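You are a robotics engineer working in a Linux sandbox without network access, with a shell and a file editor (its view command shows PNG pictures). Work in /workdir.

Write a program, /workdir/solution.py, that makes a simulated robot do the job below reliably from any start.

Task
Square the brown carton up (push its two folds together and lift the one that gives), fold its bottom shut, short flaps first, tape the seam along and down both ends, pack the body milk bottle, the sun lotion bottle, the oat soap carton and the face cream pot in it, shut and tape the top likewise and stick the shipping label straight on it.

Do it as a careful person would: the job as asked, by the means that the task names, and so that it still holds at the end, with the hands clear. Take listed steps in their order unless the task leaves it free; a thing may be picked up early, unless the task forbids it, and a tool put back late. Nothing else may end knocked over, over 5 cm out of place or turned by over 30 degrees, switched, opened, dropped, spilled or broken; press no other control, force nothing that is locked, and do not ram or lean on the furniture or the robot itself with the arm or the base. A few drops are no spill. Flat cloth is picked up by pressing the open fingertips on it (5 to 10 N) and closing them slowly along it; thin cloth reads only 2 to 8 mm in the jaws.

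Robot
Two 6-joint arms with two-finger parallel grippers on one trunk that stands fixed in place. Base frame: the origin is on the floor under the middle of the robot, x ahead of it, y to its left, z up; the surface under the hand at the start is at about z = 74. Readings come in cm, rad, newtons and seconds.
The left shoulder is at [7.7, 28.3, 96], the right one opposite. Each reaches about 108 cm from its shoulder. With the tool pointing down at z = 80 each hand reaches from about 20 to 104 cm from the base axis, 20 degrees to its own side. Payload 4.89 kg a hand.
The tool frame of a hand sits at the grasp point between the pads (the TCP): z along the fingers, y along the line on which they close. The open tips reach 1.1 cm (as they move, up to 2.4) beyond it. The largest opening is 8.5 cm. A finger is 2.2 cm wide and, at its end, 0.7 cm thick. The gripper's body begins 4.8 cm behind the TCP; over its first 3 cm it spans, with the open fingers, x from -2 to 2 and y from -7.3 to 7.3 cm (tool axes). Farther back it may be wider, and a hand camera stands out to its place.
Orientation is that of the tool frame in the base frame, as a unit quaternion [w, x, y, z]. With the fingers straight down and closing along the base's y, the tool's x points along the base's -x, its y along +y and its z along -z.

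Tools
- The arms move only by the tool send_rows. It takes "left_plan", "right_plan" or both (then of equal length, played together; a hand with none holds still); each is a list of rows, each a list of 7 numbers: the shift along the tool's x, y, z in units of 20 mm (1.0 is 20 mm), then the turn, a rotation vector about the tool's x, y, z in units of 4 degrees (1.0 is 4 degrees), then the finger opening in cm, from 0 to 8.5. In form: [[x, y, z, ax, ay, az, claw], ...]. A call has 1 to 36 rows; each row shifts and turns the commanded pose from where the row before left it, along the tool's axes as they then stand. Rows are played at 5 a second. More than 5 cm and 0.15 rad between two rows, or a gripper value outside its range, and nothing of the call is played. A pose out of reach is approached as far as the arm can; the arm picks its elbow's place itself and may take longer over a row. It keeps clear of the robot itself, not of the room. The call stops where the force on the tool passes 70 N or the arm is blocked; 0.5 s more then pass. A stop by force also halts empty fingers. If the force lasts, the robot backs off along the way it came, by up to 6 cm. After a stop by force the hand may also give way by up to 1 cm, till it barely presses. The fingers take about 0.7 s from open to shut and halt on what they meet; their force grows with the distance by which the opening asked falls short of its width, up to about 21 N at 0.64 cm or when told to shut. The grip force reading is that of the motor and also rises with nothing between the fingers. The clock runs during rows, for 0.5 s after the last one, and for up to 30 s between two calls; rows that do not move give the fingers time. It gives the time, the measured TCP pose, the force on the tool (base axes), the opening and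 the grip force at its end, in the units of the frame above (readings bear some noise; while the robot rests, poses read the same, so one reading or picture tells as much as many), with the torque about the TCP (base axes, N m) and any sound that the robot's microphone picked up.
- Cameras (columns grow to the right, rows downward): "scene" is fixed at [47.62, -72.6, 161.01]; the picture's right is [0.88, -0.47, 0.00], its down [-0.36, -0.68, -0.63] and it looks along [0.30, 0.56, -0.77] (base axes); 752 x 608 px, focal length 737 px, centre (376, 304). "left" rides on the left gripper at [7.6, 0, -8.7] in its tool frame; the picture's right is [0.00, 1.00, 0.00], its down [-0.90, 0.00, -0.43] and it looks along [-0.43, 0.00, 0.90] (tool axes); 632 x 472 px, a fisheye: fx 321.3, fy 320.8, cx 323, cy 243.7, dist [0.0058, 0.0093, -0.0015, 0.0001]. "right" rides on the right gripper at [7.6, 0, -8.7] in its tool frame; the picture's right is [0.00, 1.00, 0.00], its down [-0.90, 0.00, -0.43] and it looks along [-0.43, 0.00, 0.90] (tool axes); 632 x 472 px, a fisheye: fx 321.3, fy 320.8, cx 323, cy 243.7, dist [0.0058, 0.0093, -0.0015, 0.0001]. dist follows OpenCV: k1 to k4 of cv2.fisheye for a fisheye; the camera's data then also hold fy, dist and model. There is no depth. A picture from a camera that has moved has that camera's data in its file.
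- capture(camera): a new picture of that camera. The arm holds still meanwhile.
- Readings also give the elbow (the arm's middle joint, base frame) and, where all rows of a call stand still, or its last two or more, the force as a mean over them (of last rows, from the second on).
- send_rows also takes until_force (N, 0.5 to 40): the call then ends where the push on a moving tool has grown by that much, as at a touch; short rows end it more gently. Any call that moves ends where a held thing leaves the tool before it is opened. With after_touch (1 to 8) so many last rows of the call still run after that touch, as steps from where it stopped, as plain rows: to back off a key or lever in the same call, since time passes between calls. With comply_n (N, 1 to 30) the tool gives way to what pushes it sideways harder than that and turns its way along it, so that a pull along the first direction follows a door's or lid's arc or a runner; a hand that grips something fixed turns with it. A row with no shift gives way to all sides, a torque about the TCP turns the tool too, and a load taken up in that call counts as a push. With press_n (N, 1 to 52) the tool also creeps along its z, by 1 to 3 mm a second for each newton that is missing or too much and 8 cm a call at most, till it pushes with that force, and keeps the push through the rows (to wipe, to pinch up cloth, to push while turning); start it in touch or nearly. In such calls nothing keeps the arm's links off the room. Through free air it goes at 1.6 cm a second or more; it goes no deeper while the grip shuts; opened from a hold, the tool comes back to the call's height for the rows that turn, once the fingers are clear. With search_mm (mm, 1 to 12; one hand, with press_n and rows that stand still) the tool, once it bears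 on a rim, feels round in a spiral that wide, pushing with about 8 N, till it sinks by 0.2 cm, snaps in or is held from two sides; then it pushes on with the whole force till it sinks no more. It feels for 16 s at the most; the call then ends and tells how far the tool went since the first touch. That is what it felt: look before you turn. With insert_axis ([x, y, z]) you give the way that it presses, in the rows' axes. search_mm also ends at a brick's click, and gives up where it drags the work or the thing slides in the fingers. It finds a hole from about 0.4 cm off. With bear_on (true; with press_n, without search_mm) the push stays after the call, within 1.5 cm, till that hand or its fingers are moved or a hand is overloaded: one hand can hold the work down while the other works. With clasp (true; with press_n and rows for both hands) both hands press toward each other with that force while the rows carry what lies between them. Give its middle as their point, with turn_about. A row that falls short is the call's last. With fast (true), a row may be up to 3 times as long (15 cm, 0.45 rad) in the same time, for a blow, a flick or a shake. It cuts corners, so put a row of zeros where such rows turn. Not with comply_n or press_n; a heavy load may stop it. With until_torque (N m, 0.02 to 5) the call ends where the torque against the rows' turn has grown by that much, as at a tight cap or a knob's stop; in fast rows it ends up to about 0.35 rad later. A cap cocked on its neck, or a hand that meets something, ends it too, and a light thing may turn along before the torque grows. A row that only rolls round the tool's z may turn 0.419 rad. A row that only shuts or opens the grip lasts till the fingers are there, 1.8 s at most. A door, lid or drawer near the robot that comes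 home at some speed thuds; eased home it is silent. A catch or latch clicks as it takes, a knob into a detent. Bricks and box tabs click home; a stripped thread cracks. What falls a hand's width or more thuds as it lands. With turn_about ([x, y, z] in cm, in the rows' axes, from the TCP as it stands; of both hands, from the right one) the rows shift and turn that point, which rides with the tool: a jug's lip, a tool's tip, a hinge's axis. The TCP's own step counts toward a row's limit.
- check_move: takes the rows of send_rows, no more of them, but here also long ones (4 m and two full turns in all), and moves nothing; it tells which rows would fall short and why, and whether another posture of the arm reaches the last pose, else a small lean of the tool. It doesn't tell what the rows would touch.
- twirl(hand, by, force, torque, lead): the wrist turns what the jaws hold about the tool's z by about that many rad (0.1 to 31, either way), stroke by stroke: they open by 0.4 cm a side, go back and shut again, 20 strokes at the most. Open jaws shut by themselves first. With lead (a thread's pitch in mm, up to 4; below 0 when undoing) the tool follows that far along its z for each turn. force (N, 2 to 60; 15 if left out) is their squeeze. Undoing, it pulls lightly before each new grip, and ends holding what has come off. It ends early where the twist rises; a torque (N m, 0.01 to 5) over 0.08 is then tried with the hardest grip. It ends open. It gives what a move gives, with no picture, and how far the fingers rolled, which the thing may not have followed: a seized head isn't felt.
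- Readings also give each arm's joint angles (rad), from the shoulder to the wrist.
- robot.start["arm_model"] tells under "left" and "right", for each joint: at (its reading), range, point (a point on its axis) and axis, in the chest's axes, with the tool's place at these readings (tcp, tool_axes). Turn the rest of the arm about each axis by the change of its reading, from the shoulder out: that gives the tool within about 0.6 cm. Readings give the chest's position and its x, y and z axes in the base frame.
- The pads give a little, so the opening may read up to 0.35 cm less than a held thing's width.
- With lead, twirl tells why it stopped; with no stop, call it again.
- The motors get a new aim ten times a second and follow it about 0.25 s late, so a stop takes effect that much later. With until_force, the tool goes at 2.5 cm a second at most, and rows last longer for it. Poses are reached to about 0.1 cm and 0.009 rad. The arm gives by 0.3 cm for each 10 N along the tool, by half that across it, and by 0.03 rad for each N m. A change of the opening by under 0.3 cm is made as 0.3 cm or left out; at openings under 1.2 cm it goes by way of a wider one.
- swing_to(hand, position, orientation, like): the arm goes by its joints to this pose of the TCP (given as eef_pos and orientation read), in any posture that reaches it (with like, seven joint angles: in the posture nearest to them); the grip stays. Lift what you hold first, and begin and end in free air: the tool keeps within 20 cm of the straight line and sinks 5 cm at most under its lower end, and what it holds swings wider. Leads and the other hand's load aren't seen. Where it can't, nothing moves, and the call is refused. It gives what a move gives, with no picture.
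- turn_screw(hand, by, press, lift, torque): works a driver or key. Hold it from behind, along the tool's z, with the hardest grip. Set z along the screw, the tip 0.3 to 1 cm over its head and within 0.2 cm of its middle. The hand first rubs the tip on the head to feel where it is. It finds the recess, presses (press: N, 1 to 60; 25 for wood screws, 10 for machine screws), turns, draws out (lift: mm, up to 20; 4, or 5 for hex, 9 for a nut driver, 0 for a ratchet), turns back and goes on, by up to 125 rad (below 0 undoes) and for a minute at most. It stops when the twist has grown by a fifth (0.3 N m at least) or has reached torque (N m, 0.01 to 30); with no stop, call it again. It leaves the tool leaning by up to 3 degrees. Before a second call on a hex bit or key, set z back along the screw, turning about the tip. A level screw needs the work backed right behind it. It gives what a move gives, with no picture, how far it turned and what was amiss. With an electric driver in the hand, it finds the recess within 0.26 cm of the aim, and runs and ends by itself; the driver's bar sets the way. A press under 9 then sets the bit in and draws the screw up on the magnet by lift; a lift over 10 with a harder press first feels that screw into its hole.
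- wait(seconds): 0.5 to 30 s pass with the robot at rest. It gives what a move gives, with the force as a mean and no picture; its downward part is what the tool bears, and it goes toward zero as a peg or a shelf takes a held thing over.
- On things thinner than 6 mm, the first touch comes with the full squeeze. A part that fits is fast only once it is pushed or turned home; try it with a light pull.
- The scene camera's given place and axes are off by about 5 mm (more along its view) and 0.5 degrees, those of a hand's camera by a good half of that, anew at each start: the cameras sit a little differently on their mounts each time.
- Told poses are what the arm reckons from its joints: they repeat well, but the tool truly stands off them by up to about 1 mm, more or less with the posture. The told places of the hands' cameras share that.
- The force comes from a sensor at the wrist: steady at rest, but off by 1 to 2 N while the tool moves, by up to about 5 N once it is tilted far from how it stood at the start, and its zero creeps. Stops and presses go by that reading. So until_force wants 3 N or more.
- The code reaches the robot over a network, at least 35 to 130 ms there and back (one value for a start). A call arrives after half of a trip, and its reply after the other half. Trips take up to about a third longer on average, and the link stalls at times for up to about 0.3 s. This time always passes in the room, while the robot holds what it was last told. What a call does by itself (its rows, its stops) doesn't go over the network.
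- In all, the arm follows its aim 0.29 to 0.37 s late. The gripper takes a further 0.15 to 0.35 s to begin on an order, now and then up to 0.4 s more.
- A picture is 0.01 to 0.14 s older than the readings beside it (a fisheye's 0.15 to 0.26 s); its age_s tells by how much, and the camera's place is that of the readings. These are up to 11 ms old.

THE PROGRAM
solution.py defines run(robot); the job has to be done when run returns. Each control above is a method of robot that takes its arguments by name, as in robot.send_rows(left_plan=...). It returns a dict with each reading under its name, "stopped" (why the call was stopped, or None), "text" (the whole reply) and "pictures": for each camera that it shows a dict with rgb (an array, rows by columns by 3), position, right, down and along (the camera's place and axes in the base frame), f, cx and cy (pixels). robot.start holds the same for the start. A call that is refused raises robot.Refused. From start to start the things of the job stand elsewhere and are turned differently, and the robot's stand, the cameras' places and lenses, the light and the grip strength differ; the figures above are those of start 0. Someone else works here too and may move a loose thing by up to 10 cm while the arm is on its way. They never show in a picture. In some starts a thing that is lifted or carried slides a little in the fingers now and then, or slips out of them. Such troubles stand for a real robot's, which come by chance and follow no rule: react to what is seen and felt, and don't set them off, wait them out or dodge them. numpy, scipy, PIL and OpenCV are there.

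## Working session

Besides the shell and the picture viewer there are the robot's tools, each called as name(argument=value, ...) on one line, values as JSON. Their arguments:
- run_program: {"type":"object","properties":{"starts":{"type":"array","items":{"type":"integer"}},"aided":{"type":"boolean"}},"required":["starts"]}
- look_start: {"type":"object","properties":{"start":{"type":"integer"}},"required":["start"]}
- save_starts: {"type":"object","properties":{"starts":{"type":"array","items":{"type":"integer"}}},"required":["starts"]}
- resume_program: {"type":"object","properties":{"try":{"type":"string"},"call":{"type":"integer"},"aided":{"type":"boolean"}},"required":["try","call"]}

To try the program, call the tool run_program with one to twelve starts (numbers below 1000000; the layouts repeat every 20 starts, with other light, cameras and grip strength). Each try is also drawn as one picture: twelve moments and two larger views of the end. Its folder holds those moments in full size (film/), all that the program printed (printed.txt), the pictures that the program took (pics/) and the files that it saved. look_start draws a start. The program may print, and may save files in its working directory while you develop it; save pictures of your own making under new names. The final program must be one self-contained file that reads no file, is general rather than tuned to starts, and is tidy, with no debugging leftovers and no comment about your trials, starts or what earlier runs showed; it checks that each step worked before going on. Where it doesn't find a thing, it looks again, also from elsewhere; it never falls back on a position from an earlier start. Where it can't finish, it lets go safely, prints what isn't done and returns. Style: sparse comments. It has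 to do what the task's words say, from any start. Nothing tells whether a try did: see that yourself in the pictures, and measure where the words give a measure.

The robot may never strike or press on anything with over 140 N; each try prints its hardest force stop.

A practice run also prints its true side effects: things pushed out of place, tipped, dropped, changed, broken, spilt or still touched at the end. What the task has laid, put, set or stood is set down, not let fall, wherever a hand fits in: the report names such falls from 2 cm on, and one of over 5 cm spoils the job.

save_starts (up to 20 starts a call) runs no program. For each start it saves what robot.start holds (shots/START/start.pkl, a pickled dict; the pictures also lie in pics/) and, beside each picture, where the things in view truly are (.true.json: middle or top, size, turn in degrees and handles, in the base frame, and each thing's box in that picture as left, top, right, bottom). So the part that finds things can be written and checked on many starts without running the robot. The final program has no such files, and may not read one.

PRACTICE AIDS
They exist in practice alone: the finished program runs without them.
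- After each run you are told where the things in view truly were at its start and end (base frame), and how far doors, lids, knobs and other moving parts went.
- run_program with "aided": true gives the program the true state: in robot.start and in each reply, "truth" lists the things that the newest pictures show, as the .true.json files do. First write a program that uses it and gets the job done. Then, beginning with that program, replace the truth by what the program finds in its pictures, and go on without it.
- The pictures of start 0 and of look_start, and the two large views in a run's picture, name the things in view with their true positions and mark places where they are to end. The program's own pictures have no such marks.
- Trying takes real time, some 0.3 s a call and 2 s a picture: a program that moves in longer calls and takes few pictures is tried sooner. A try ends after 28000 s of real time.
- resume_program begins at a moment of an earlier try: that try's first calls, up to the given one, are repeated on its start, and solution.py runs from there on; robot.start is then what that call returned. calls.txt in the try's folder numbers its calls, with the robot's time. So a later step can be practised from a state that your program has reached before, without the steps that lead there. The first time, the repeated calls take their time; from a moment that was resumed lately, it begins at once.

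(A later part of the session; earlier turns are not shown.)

View /workdir/view/b.png

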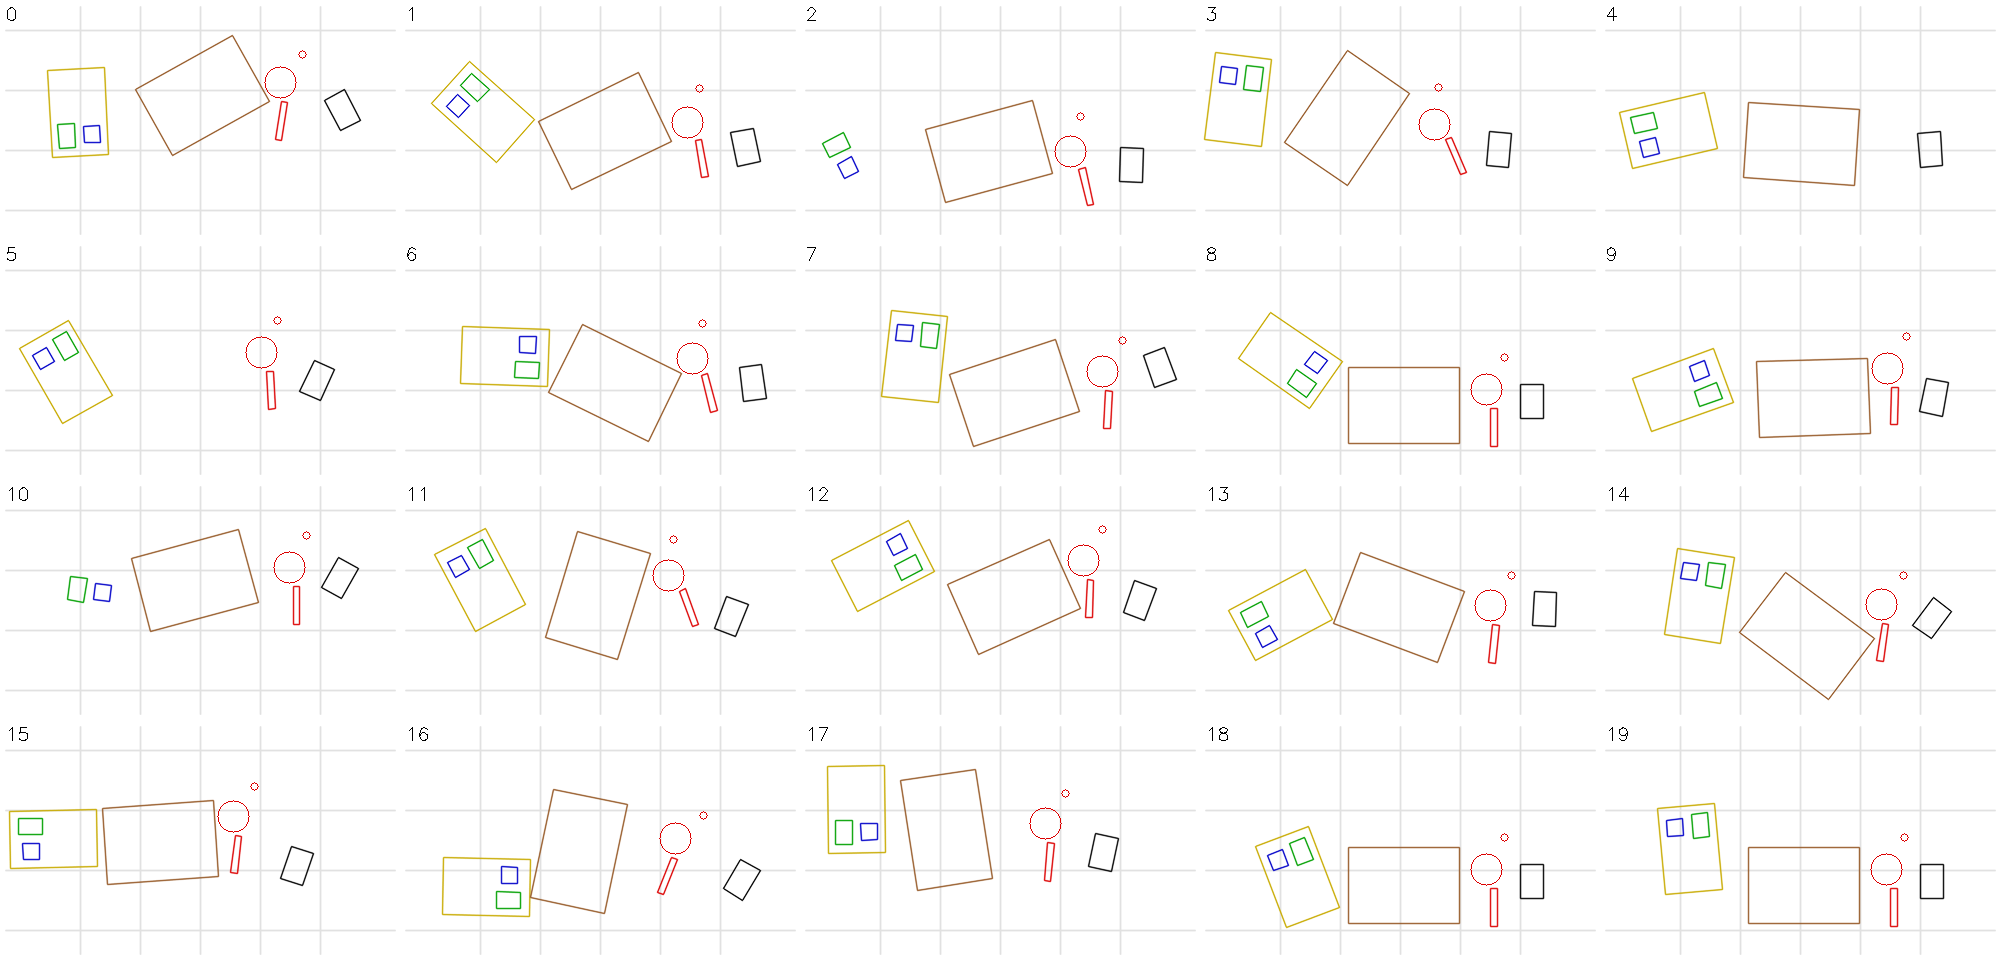

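```bash
cd /workdir; cat dev/mont.py dev/cam.py; python3 dev/mont.py view/a.png 3 632 shots/0/pics/000_left.png shots/0/pics/000_right.png shots/3/pics/000_left.png shots/3/pics/000_right.png shots/16/pics/000_left.png shots/16/pics/000_right.png; for r in runs/0{15,16,17,18,19,20,21,22,23,24,25,26,27,28,29,30,31}*; do echo $r $(ls $r/pics/*.png | grep -v /000_ | xargs -n1 basename | tr '\n' ' '); done
```

```text
import sys
from PIL import Image, ImageDraw
def mont(files,out,cols=3,w=640,labels=None):
    ims=[Image.open(f).convert('RGB') if isinstance(f,str) else f for f in files]
    h=int(w*ims[0].height/ims[0].width)
    rows=(len(ims)+cols-1)//cols
    M=Image.new('RGB',(cols*w,rows*h))
    for i,im in enumerate(ims):
        im=im.resize((w,h),Image.LANCZOS)
        ImageDraw.Draw(im).text((4,4),labels[i] if labels else str(files[i])[-28:],fill=(255,255,0))
        M.paste(im,((i%cols)*w,(i//cols)*h))
    M.save(out)
if __name__=='__main__':
    mont(sys.argv[4:],sys.argv[1],int(sys.argv[2]),int(sys.argv[3]))
import json, numpy as np, cv2
from PIL import Image
def load(path):
    c = json.load(open(path.replace('.png', '.json')))
    c = {k: (np.array(v, float) if isinstance(v, list) else v) for k, v in c.items()}
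    c['rgb'] = np.array(Image.open(path).convert('RGB'))
    return c
def project(c, P):
    d = np.asarray(P, float) - c['position']
    x, y, z = d @ c['right'], d @ c['down'], d @ c['along']
    if c.get('model') == 'fisheye':
        r = np.hypot(x, y) + 1e-9
        t = np.arctan2(r, z); k = c['dist']
        s = t * (1 + k[0]*t**2 + k[1]*t**4 + k[2]*t**6 + k[3]*t**8) / r
        return np.stack([c['cx'] + c['f']*x*s, c['cy'] + c['fy']*y*s], -1)
    return np.stack([c['cx'] + c['f']*x/z, c['cy'] + c['f']*y/z], -1)
def ray(c, uv):
    uv = np.asarray(uv, float)
    x = (uv[..., 0]-c['cx'])/c['f']; y = (uv[..., 1]-c['cy'])/c.get('fy', c['f'])
    if c.get('model') == 'fisheye':
        r = np.hypot(x, y)+1e-12; t = r.copy(); k = c['dist']
        for _ in range(8): t = r/(1 + k[0]*t**2 + k[1]*t**4 + k[2]*t**6 + k[3]*t**8)
        x, y, z = x/r*np.sin(t), y/r*np.sin(t), np.cos(t)
    else: z = np.ones_like(x)
    d = x[..., None]*c['right'] + y[..., None]*c['down'] + z[..., None]*c['along']
    return d/np.linalg.norm(d, axis=-1, keepdims=True)
def plane(c, o, u, v, ur, vr, ppc, grid=1):
    us = np.arange(ur[0], ur[1], 1/ppc); vs = np.arange(vr[1], vr[0], -1/ppc)
    P = np.array(o,float) + us[None,:,None]*np.array(u,float) + vs[:,None,None]*np.array(v,float)
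    m = project(c, P).astype(np.float32)
    im = cv2.remap(c['rgb'], m[...,0], m[...,1], cv2.INTER_CUBIC)
    if grid:
        ov = im.copy()
        for a in np.arange(np.ceil(ur[0]/grid)*grid, ur[1], grid):
            x = int(round((a-ur[0])*ppc)); cv2.line(ov,(x,0),(x,im.shape[0]),(0,255,255),1); cv2.putText(im,'%g'%a,(x+2,12),0,0.4,(255,255,0))
        for a in np.arange(np.ceil(vr[0]/grid)*grid, vr[1], grid):
            y = int(round((vr[1]-a)*ppc)); cv2.line(ov,(0,y),(im.shape[1],y),(0,255,255),1); cv2.putText(im,'%g'%a,(2,y-2),0,0.4,(255,255,0))
        im = cv2.addWeighted(im,0.8,ov,0.2,0)
    return im
def tri(obs):
    A = np.zeros((3,3)); b = np.zeros(3)
    for c, uv in obs:
        d = ray(c, uv); M = np.eye(3)-np.outer(d,d); A += M; b += M@c['position']
    return np.linalg.solve(A,b)
runs/015_start8 045_left.png 056_left.png 057_scene.png
runs/016_start8
runs/017_start8 081_left.png 091_left.png 092_right.png 093_scene.png
runs/018_start8 103_left.png 105_left.png 109_left.png 110_right.png
runs/019_start8 118_left.png 120_left.png 126_left.png 131_left.png 141_right.png 142_scene.png
runs/020_start8 125_left.png
runs/021_start8 113_left.png 128_left.png 133_left.png 142_right.png 143_scene.png
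runs/022_start8 131_left.png 136_left.png 145_right.png 146_scene.png
runs/023_start8 147_scene.png 155_left.png 162_left.png 173_left.png 174_scene.png
runs/024_start8 181_left.png 188_left.png 198_left.png 201_left.png 208_left.png 218_left.png 221_left.png 227_left.png 234_left.png 237_left.png 244_left.png 250_left.png
runs/025_start8 259_left.png 282_left.png 285_right.png
runs/026_start8 296_left.png 319_left.png 320_scene.png
runs/027_start8 207_left.png 230_left.png 231_scene.png
runs/028_start8 237_right.png 241_right.png 244_right.png 248_right.png 252_right.png 256_right.png 260_right.png 262_scene.png
runs/029_start8 268_left.png 272_left.png 275_left.png 278_left.png 282_left.png 285_left.png 288_left.png 291_left.png 295_left.png 298_left.png 300_scene.png
runs/030_start8 269_left.png 272_left.png 275_left.png 278_left.png 282_left.png 285_left.png 289_left.png 292_left.png 295_left.png 298_left.png 301_left.png 304_left.png 306_scene.png
runs/031_start8 271_left.png 275_left.png 278_left.png 281_left.png 285_left.png 288_left.png 291_left.png 294_left.png 297_left.png 299_scene.pngls: cannot access 'runs/016_start8/pics/*.png': No such file or directory
basename: missing operand
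Try 'basename --help' for more information.
```

View /workdir/view/a.png

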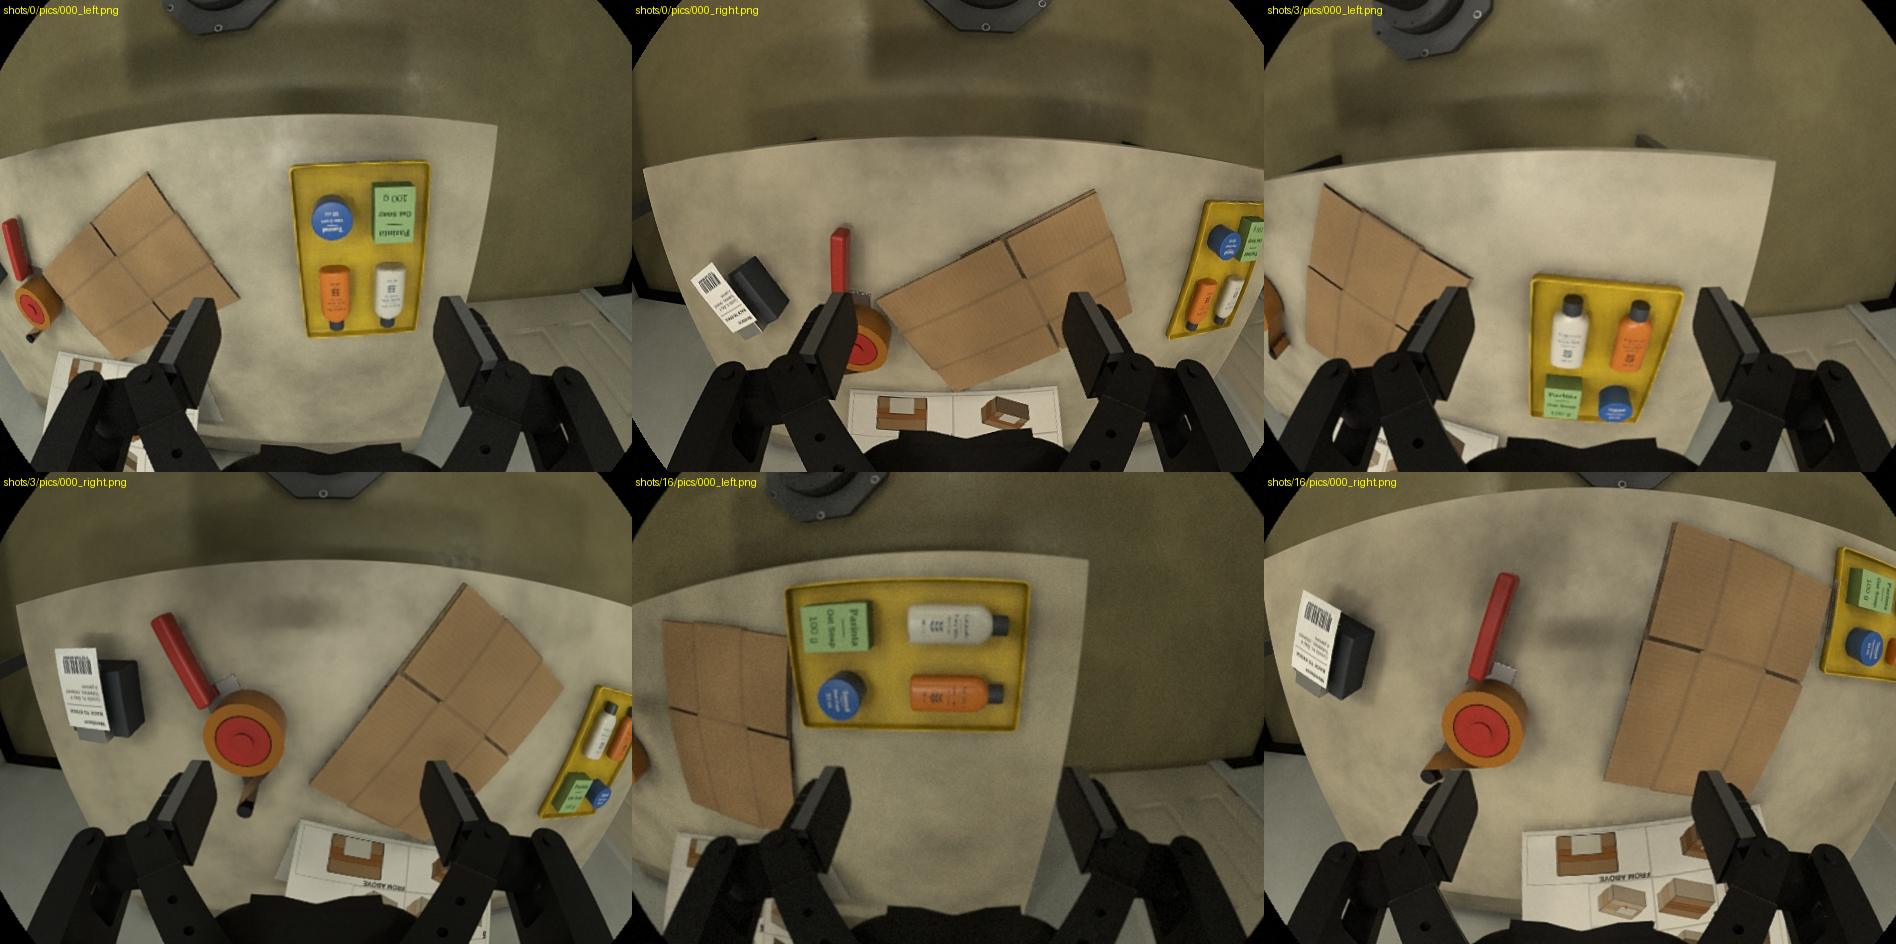

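```bash
cd /workdir; python3 - <<'E'
from PIL import Image
im=Image.open('shots/0/pics/000_scene.png').crop((410,20,720,370)).resize((930,1050),Image.LANCZOS); im.save('view/b.png')
E
python3 dev/mont.py view/a.png 4 480 runs/015*/pics/045_left.png runs/015*/pics/056_left.png runs/017*/pics/081_left.png runs/017*/pics/091_left.png runs/018*/pics/109_left.png runs/018*/pics/110_right.png runs/022*/pics/131_left.png runs/022*/pics/145_right.png runs/023*/pics/173_left.png runs/024*/pics/188_left.png runs/024*/pics/250_left.png runs/027*/pics/207_left.png
```

```text
(no output)
```

View /workdir/view/b.png

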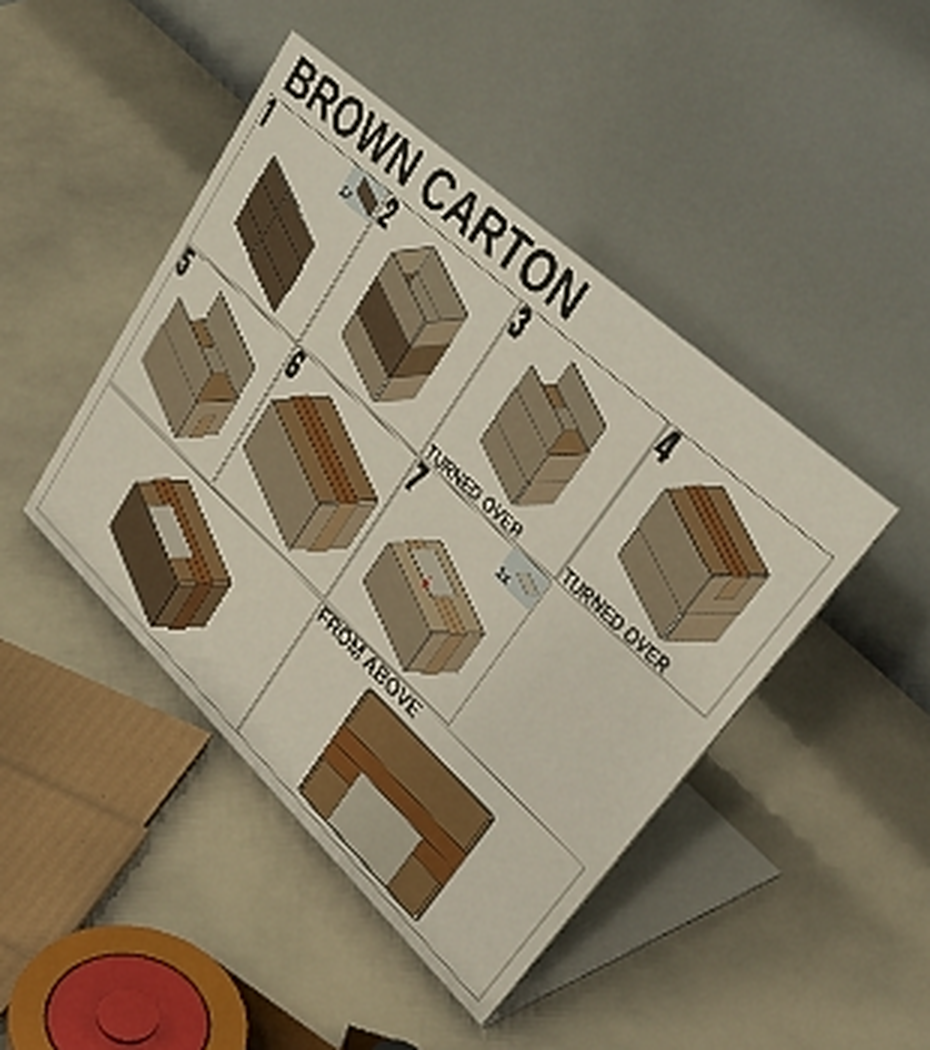

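View /workdir/view/a.png

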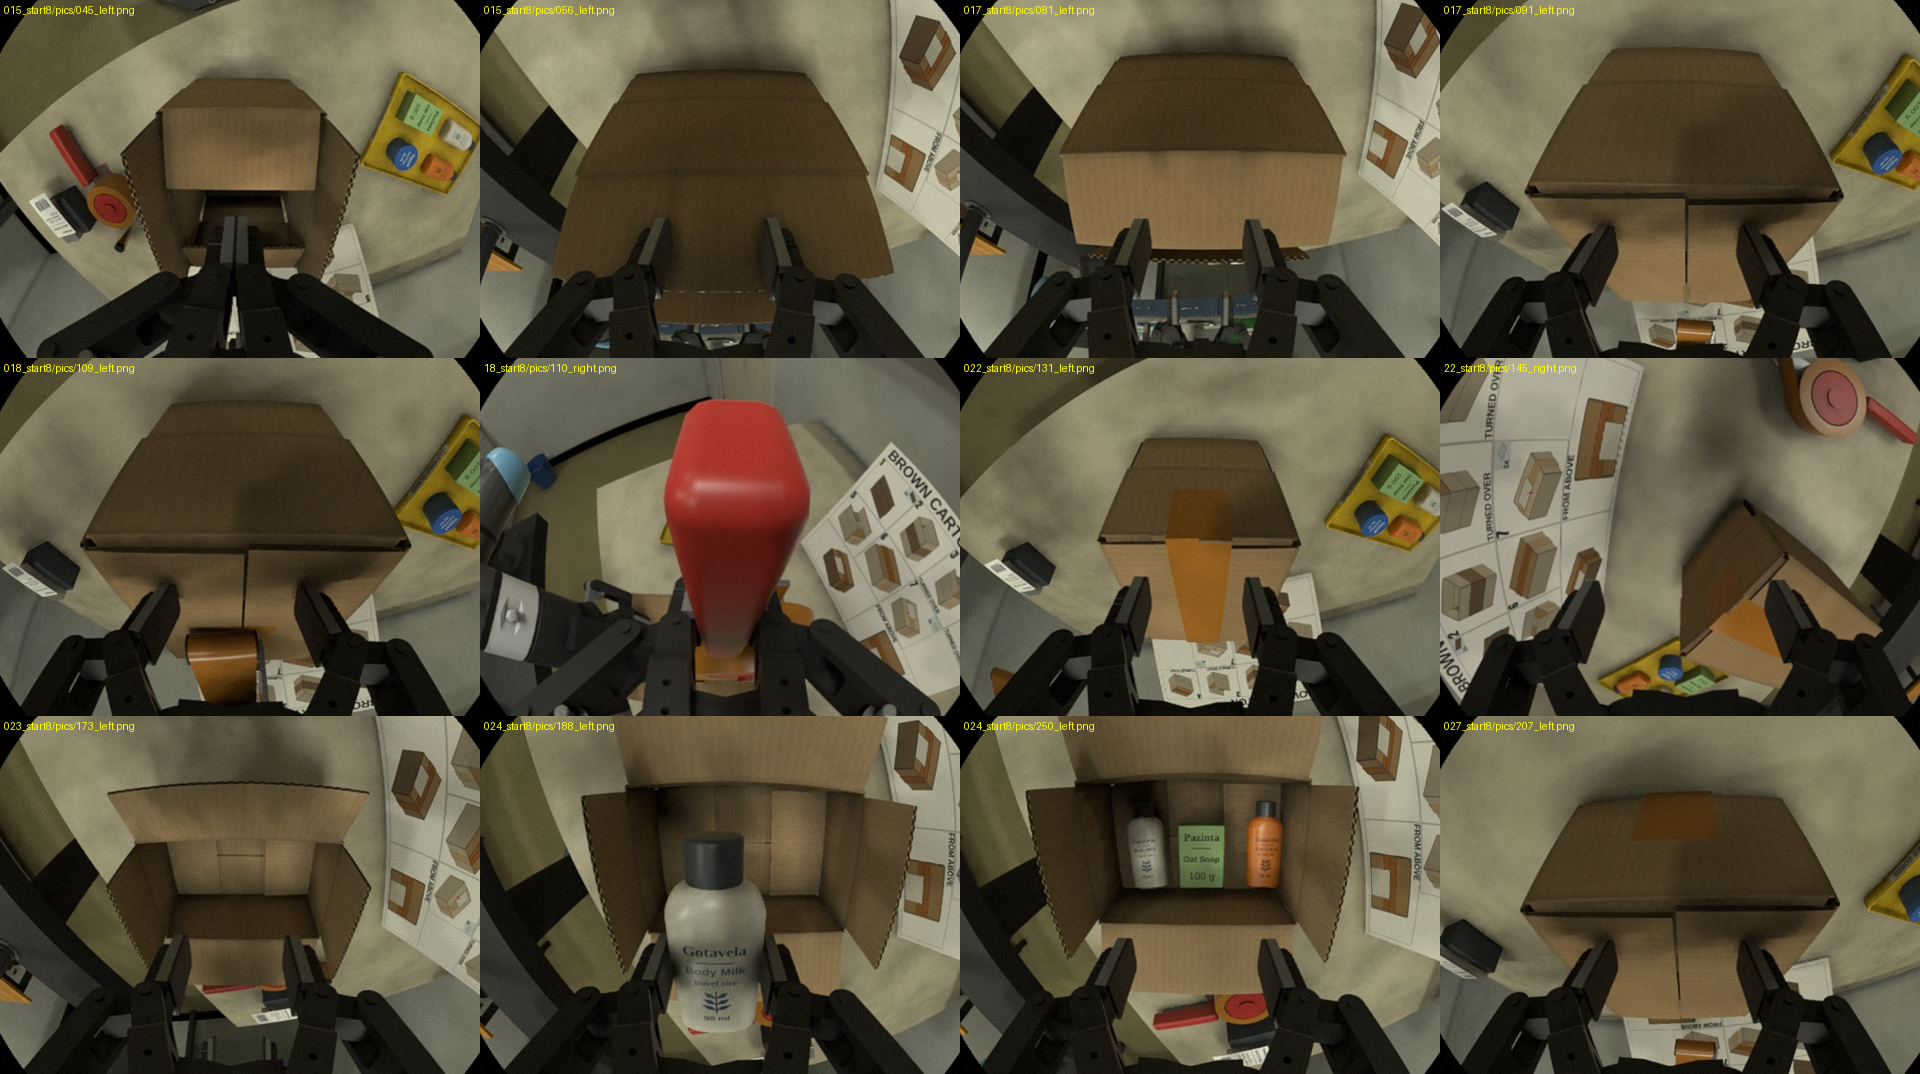

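```bash
cd /workdir; python3 - <<'E'
from PIL import Image
ims=[Image.open(f).crop((200,330,440,472)).resize((720,426),Image.LANCZOS) for f in ['runs/017_start8/pics/091_left.png','runs/027_start8/pics/207_left.png','runs/018_start8/pics/103_left.png','runs/018_start8/pics/105_left.png']]
M=Image.new('RGB',(2160,1000))
for i,im in enumerate(ims): M.paste(im,((i%2)*720,(i//2)*430))
M.paste(Image.open('runs/017_start8/pics/093_scene.png').crop((250,0,650,330)).resize((720,594),Image.LANCZOS),(1440,0))
M.paste(Image.open('shots/3/pics/000_right.png').crop((130,120,330,360)).resize((333,400),Image.LANCZOS),(1440,600))
M.paste(Image.open('shots/0/pics/000_scene.png').crop((390,310,570,450)).resize((387,301),Image.LANCZOS),(1773,600))
M.save('view/a.png')
E
cat runs/027*/log.txt | cut -c1-220 | tail -32
```

```text
376 outside: l(67.8 16.1 87.9) F(-0.2 -0.1 -0.1) g5.0 r(56.1 -16.8 87.9) F(0.0 0.0 -0.5) g5.0 W88 Fb90 Bb90 Ft-62 Bt-61 Lt90 Rt87 C(59.6 -7.7 79.2)161/90 
378 under: l(66.3 11.9 88.6) F(3.3 2.3 3.6) g5.0 r(57.6 -12.6 88.5) F(-1.3 -3.0 1.1) g5.0 W88 Fb90 Bb90 Ft-36 Bt-35 Lt89 Rt87 C(59.6 -7.6 79.2)161/90 
380 under: l(65.0 8.0 90.8) F(0.7 3.5 -0.2) g5.0 r(59.0 -8.6 90.8) F(-0.6 -3.5 -1.2) g5.0 W88 Fb90 Bb90 Ft12 Bt11 Lt89 Rt87 C(59.5 -7.6 80.4)161/90 
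382 long 20: l(64.6 7.0 91.0) F(1.4 3.4 0.2) g5.0 r(59.3 -7.8 91.1) F(-0.2 -2.0 -1.0) g5.0 W88 Fb90 Bb90 Ft30 Bt14 Lt89 Rt87 C(59.5 -7.8 79.4)161/86 
383 long 50: l(63.8 4.5 89.8) F(1.7 2.6 4.5) g5.0 r(60.2 -5.3 89.6) F(-0.9 -3.4 1.3) g5.0 W88 Fb90 Bb90 Ft59 Bt33 Lt89 Rt88 C(58.8 -9.4 79.2)161/90 
385 long 80: l(63.3 3.2 87.9) F(1.4 -0.2 8.9) g5.0 r(60.6 -4.0 87.6) F(-0.4 -3.1 3.4) g5.0 W88 Fb90 Bb90 Ft82 Bt62 Lt89 Rt89 C(58.8 -9.4 79.2)161/90 
386 long 97: l(63.2 2.9 86.9) F(-0.7 -2.6 12.5) g5.0 r(60.7 -3.9 86.8) F(-2.2 -5.3 10.2) g5.0 W88 Fb90 Bb90 Ft90 Bt88 Lt90 Rt90 C(58.9 -9.4 79.2)161/90 
393 held: l(63.2 2.9 86.8) F(-1.8 -1.6 12.0) g5.0 r(60.7 -3.9 86.8) F(-2.0 -5.1 10.1) g5.0 W88 Fb90 Bb90 Ft90 Bt90 Lt90 Rt90 C(58.9 -9.4 79.2)161/90 
397 long off: l(65.1 8.5 92.2) F(-0.5 -0.5 -0.4) g5.0 r(58.8 -9.2 92.3) F(0.6 0.5 -1.0) g5.0 W88 Fb90 Bb90 Ft45 Bt46 Lt90 Rt88 C(58.8 -9.4 79.2)161/90 
[61.3  -2.14 74.  ]
403 above: l(53.4 0.7 91.5) F(1.7 1.1 0.7) g8.5 r(50.3 -30.9 84.9) F(0.2 -0.7 -0.1) g5.0 Wr88 Rb90 Ft45 Bt46 Lt90 Rt88 C(58.8 -9.4 79.2)161/90 
405 hold: l(53.1 0.7 86.8) F(2.2 1.1 9.0) g6.9 r(50.3 -30.9 84.8) F(0.4 -0.6 -0.4) g5.0 Wr88 Fb90 Bb90 Rb90 Ft84 Bt84 Rt90 C(58.9 -9.4 79.2)161/90 
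406 hold: l(53.2 0.7 86.3) F(-0.4 2.7 15.5) g7.0 r(50.3 -30.9 84.9) F(-0.1 -0.7 -0.1) g5.0 Wr88 Fb90 Bb90 Rb90 Ft90 Bt90 Rt90 C(58.9 -9.4 79.2)161/90 
409 grip: r(50.3 -30.9 76.9) F(0.4 -0.8 0.4) T[0.19, 0.03, 0.0] g2.2 Wr88 Fb90 Bb90 Rb90 Ft90 Bt90 Rt90 C(58.9 -9.4 79.2)161/90 
413 lift: r(50.2 -31.0 98.8) F(0.0 -0.4 -4.8) T[-0.05, 0.29, 0.01] g2.2 Wr88 Fb90 Bb90 Rb90 Ft90 Bt90 Rt90 C(58.9 -9.4 79.2)161/90 
420 ready: l(53.2 0.7 86.3) F(-0.3 2.3 15.5) T[-0.1, 0.12, -0.1] g7.0 r(78.5 -8.2 108.7) F(1.2 0.4 -4.8) T[0.02, 0.07, 0.1] g2.2 Wr88 Fb90 Bb90 Rb90 Ft90 Bt90 Rt90 C(58.9 -9.4 79.2)161/90 
6.315911113462531 [-20.76   3.48  -0.21]
422 near (-14.5, -6, 0) Fd -0.2 Fn 0.2 Fz 0.2:  Wr88 Fb90 Bb90 Rb90 Ft90 Bt90 Rt90 C(58.9 -9.4 79.2)161/90 
424 press (-11.0, -6, 0) Fd -5.8 Fn 0.1 Fz 0.7:  Wr88 Fb90 Bb90 Rb90 Ft90 Bt90 Rt90 C(58.9 -9.4 79.2)161/90 ['heard:rip']
428 up (-11.0, -0.3, 12) Fd -5.6 Fn 0.3 Fz 0.5:  Wr88 Fb90 Bb90 Rb90 Ft90 Bt90 Rt90 C(58.8 -9.5 79.2)161/90 ['heard:snap, rip, rip']
430 corner (-10.5, 1.1, 15) Fd -0.9 Fn -0.3 Fz 2.7:  Wr88 Fb90 Bb90 Rb90 Ft90 Bt90 Rt90 C(58.8 -9.5 79.2)161/90 ['heard:rip']
434 top (-4, 0.9, 20) Fd -1.1 Fn -0.3 Fz 7.5:  Wr88 Fb90 Bb90 Rb90 Ft90 Bt90 Rt90 C(58.8 -9.5 79.2)161/90 ['heard:rip, rip']
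442 pin: l(64.5 4.2 86.8) F(-2.0 0.5 7.8) g5.0 W88 Bb90 Lb90 Ft90 Bt90 Lt90 Rt90 C(58.8 -9.5 79.2)161/90 
449 top (10.5, 0.5, 55) Fd -1.3 Fn -0.5 Fz 5.7:  W88 Bb90 Lb90 Ft90 Bt90 Lt90 Rt90 C(58.8 -9.5 79.2)161/90 ['heard:rip, rip, rip, rip, rip']
452 corner (13.6, -1.5, 60) Fd -0.3 Fn -0.3 Fz 0.2:  W88 Bb90 Lb90 Ft90 Bt90 Lt90 Rt90 C(58.8 -9.5 79.2)161/90 
454 in (11.9, -1.5, 60) Fd 5.1 Fn -1.1 Fz 0.3:  W88 Bb90 Lb90 Ft90 Bt90 Lt90 Rt90 C(59.7 -9.7 79.2)163/90 ['heard:rip']
456 down (11.9, -6, 60) Fd 3.9 Fn -0.8 Fz 0.8:  W88 Bb90 Lb90 Ft90 Bt90 Lt90 Rt90 C(59.9 -9.7 79.2)163/90 ['heard:rip, snap, rip']
460 off (16, 8, 30) Fd 0.2 Fn -0.5 Fz -0.2:  W88 Bb90 Lb90 Ft90 Bt90 Lt90 Rt90 C(59.9 -9.7 79.2)163/90 ['heard:snap']
463 away: l(64.6 4.3 86.8) F(0.6 0.6 6.8) g5.0 r(49.0 -24.4 117.3) F(1.0 0.3 -5.0) g2.2 W88 Bb90 Lb90 Ft90 Bt90 Lt90 Rt90 C(59.9 -9.7 79.2)163/90 
473 gun down: r(50.5 -31.3 77.2) F(1.2 -0.9 -1.0) g2.2 W88 Ft90 Bt90 Lt90 Rt90 C(59.8 -9.7 79.2)163/90 
{'name': 'label feeder', 'centre': [58.8, -44.0, 77.7], 'size': [11.0, 11.0, 7.5], 'yaw': -90.0, 'tilt': 0, 'foot_top_z': [74.0, 81.5]}
{'name': 'shipping label', 'centre': [56.3, -44.0, 81.5], 'size': [7.6, 11.4, 0.0], 'yaw': -90.0, 'tilt': 0, 'foot_top_z': [81.4, 81.6]}
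```

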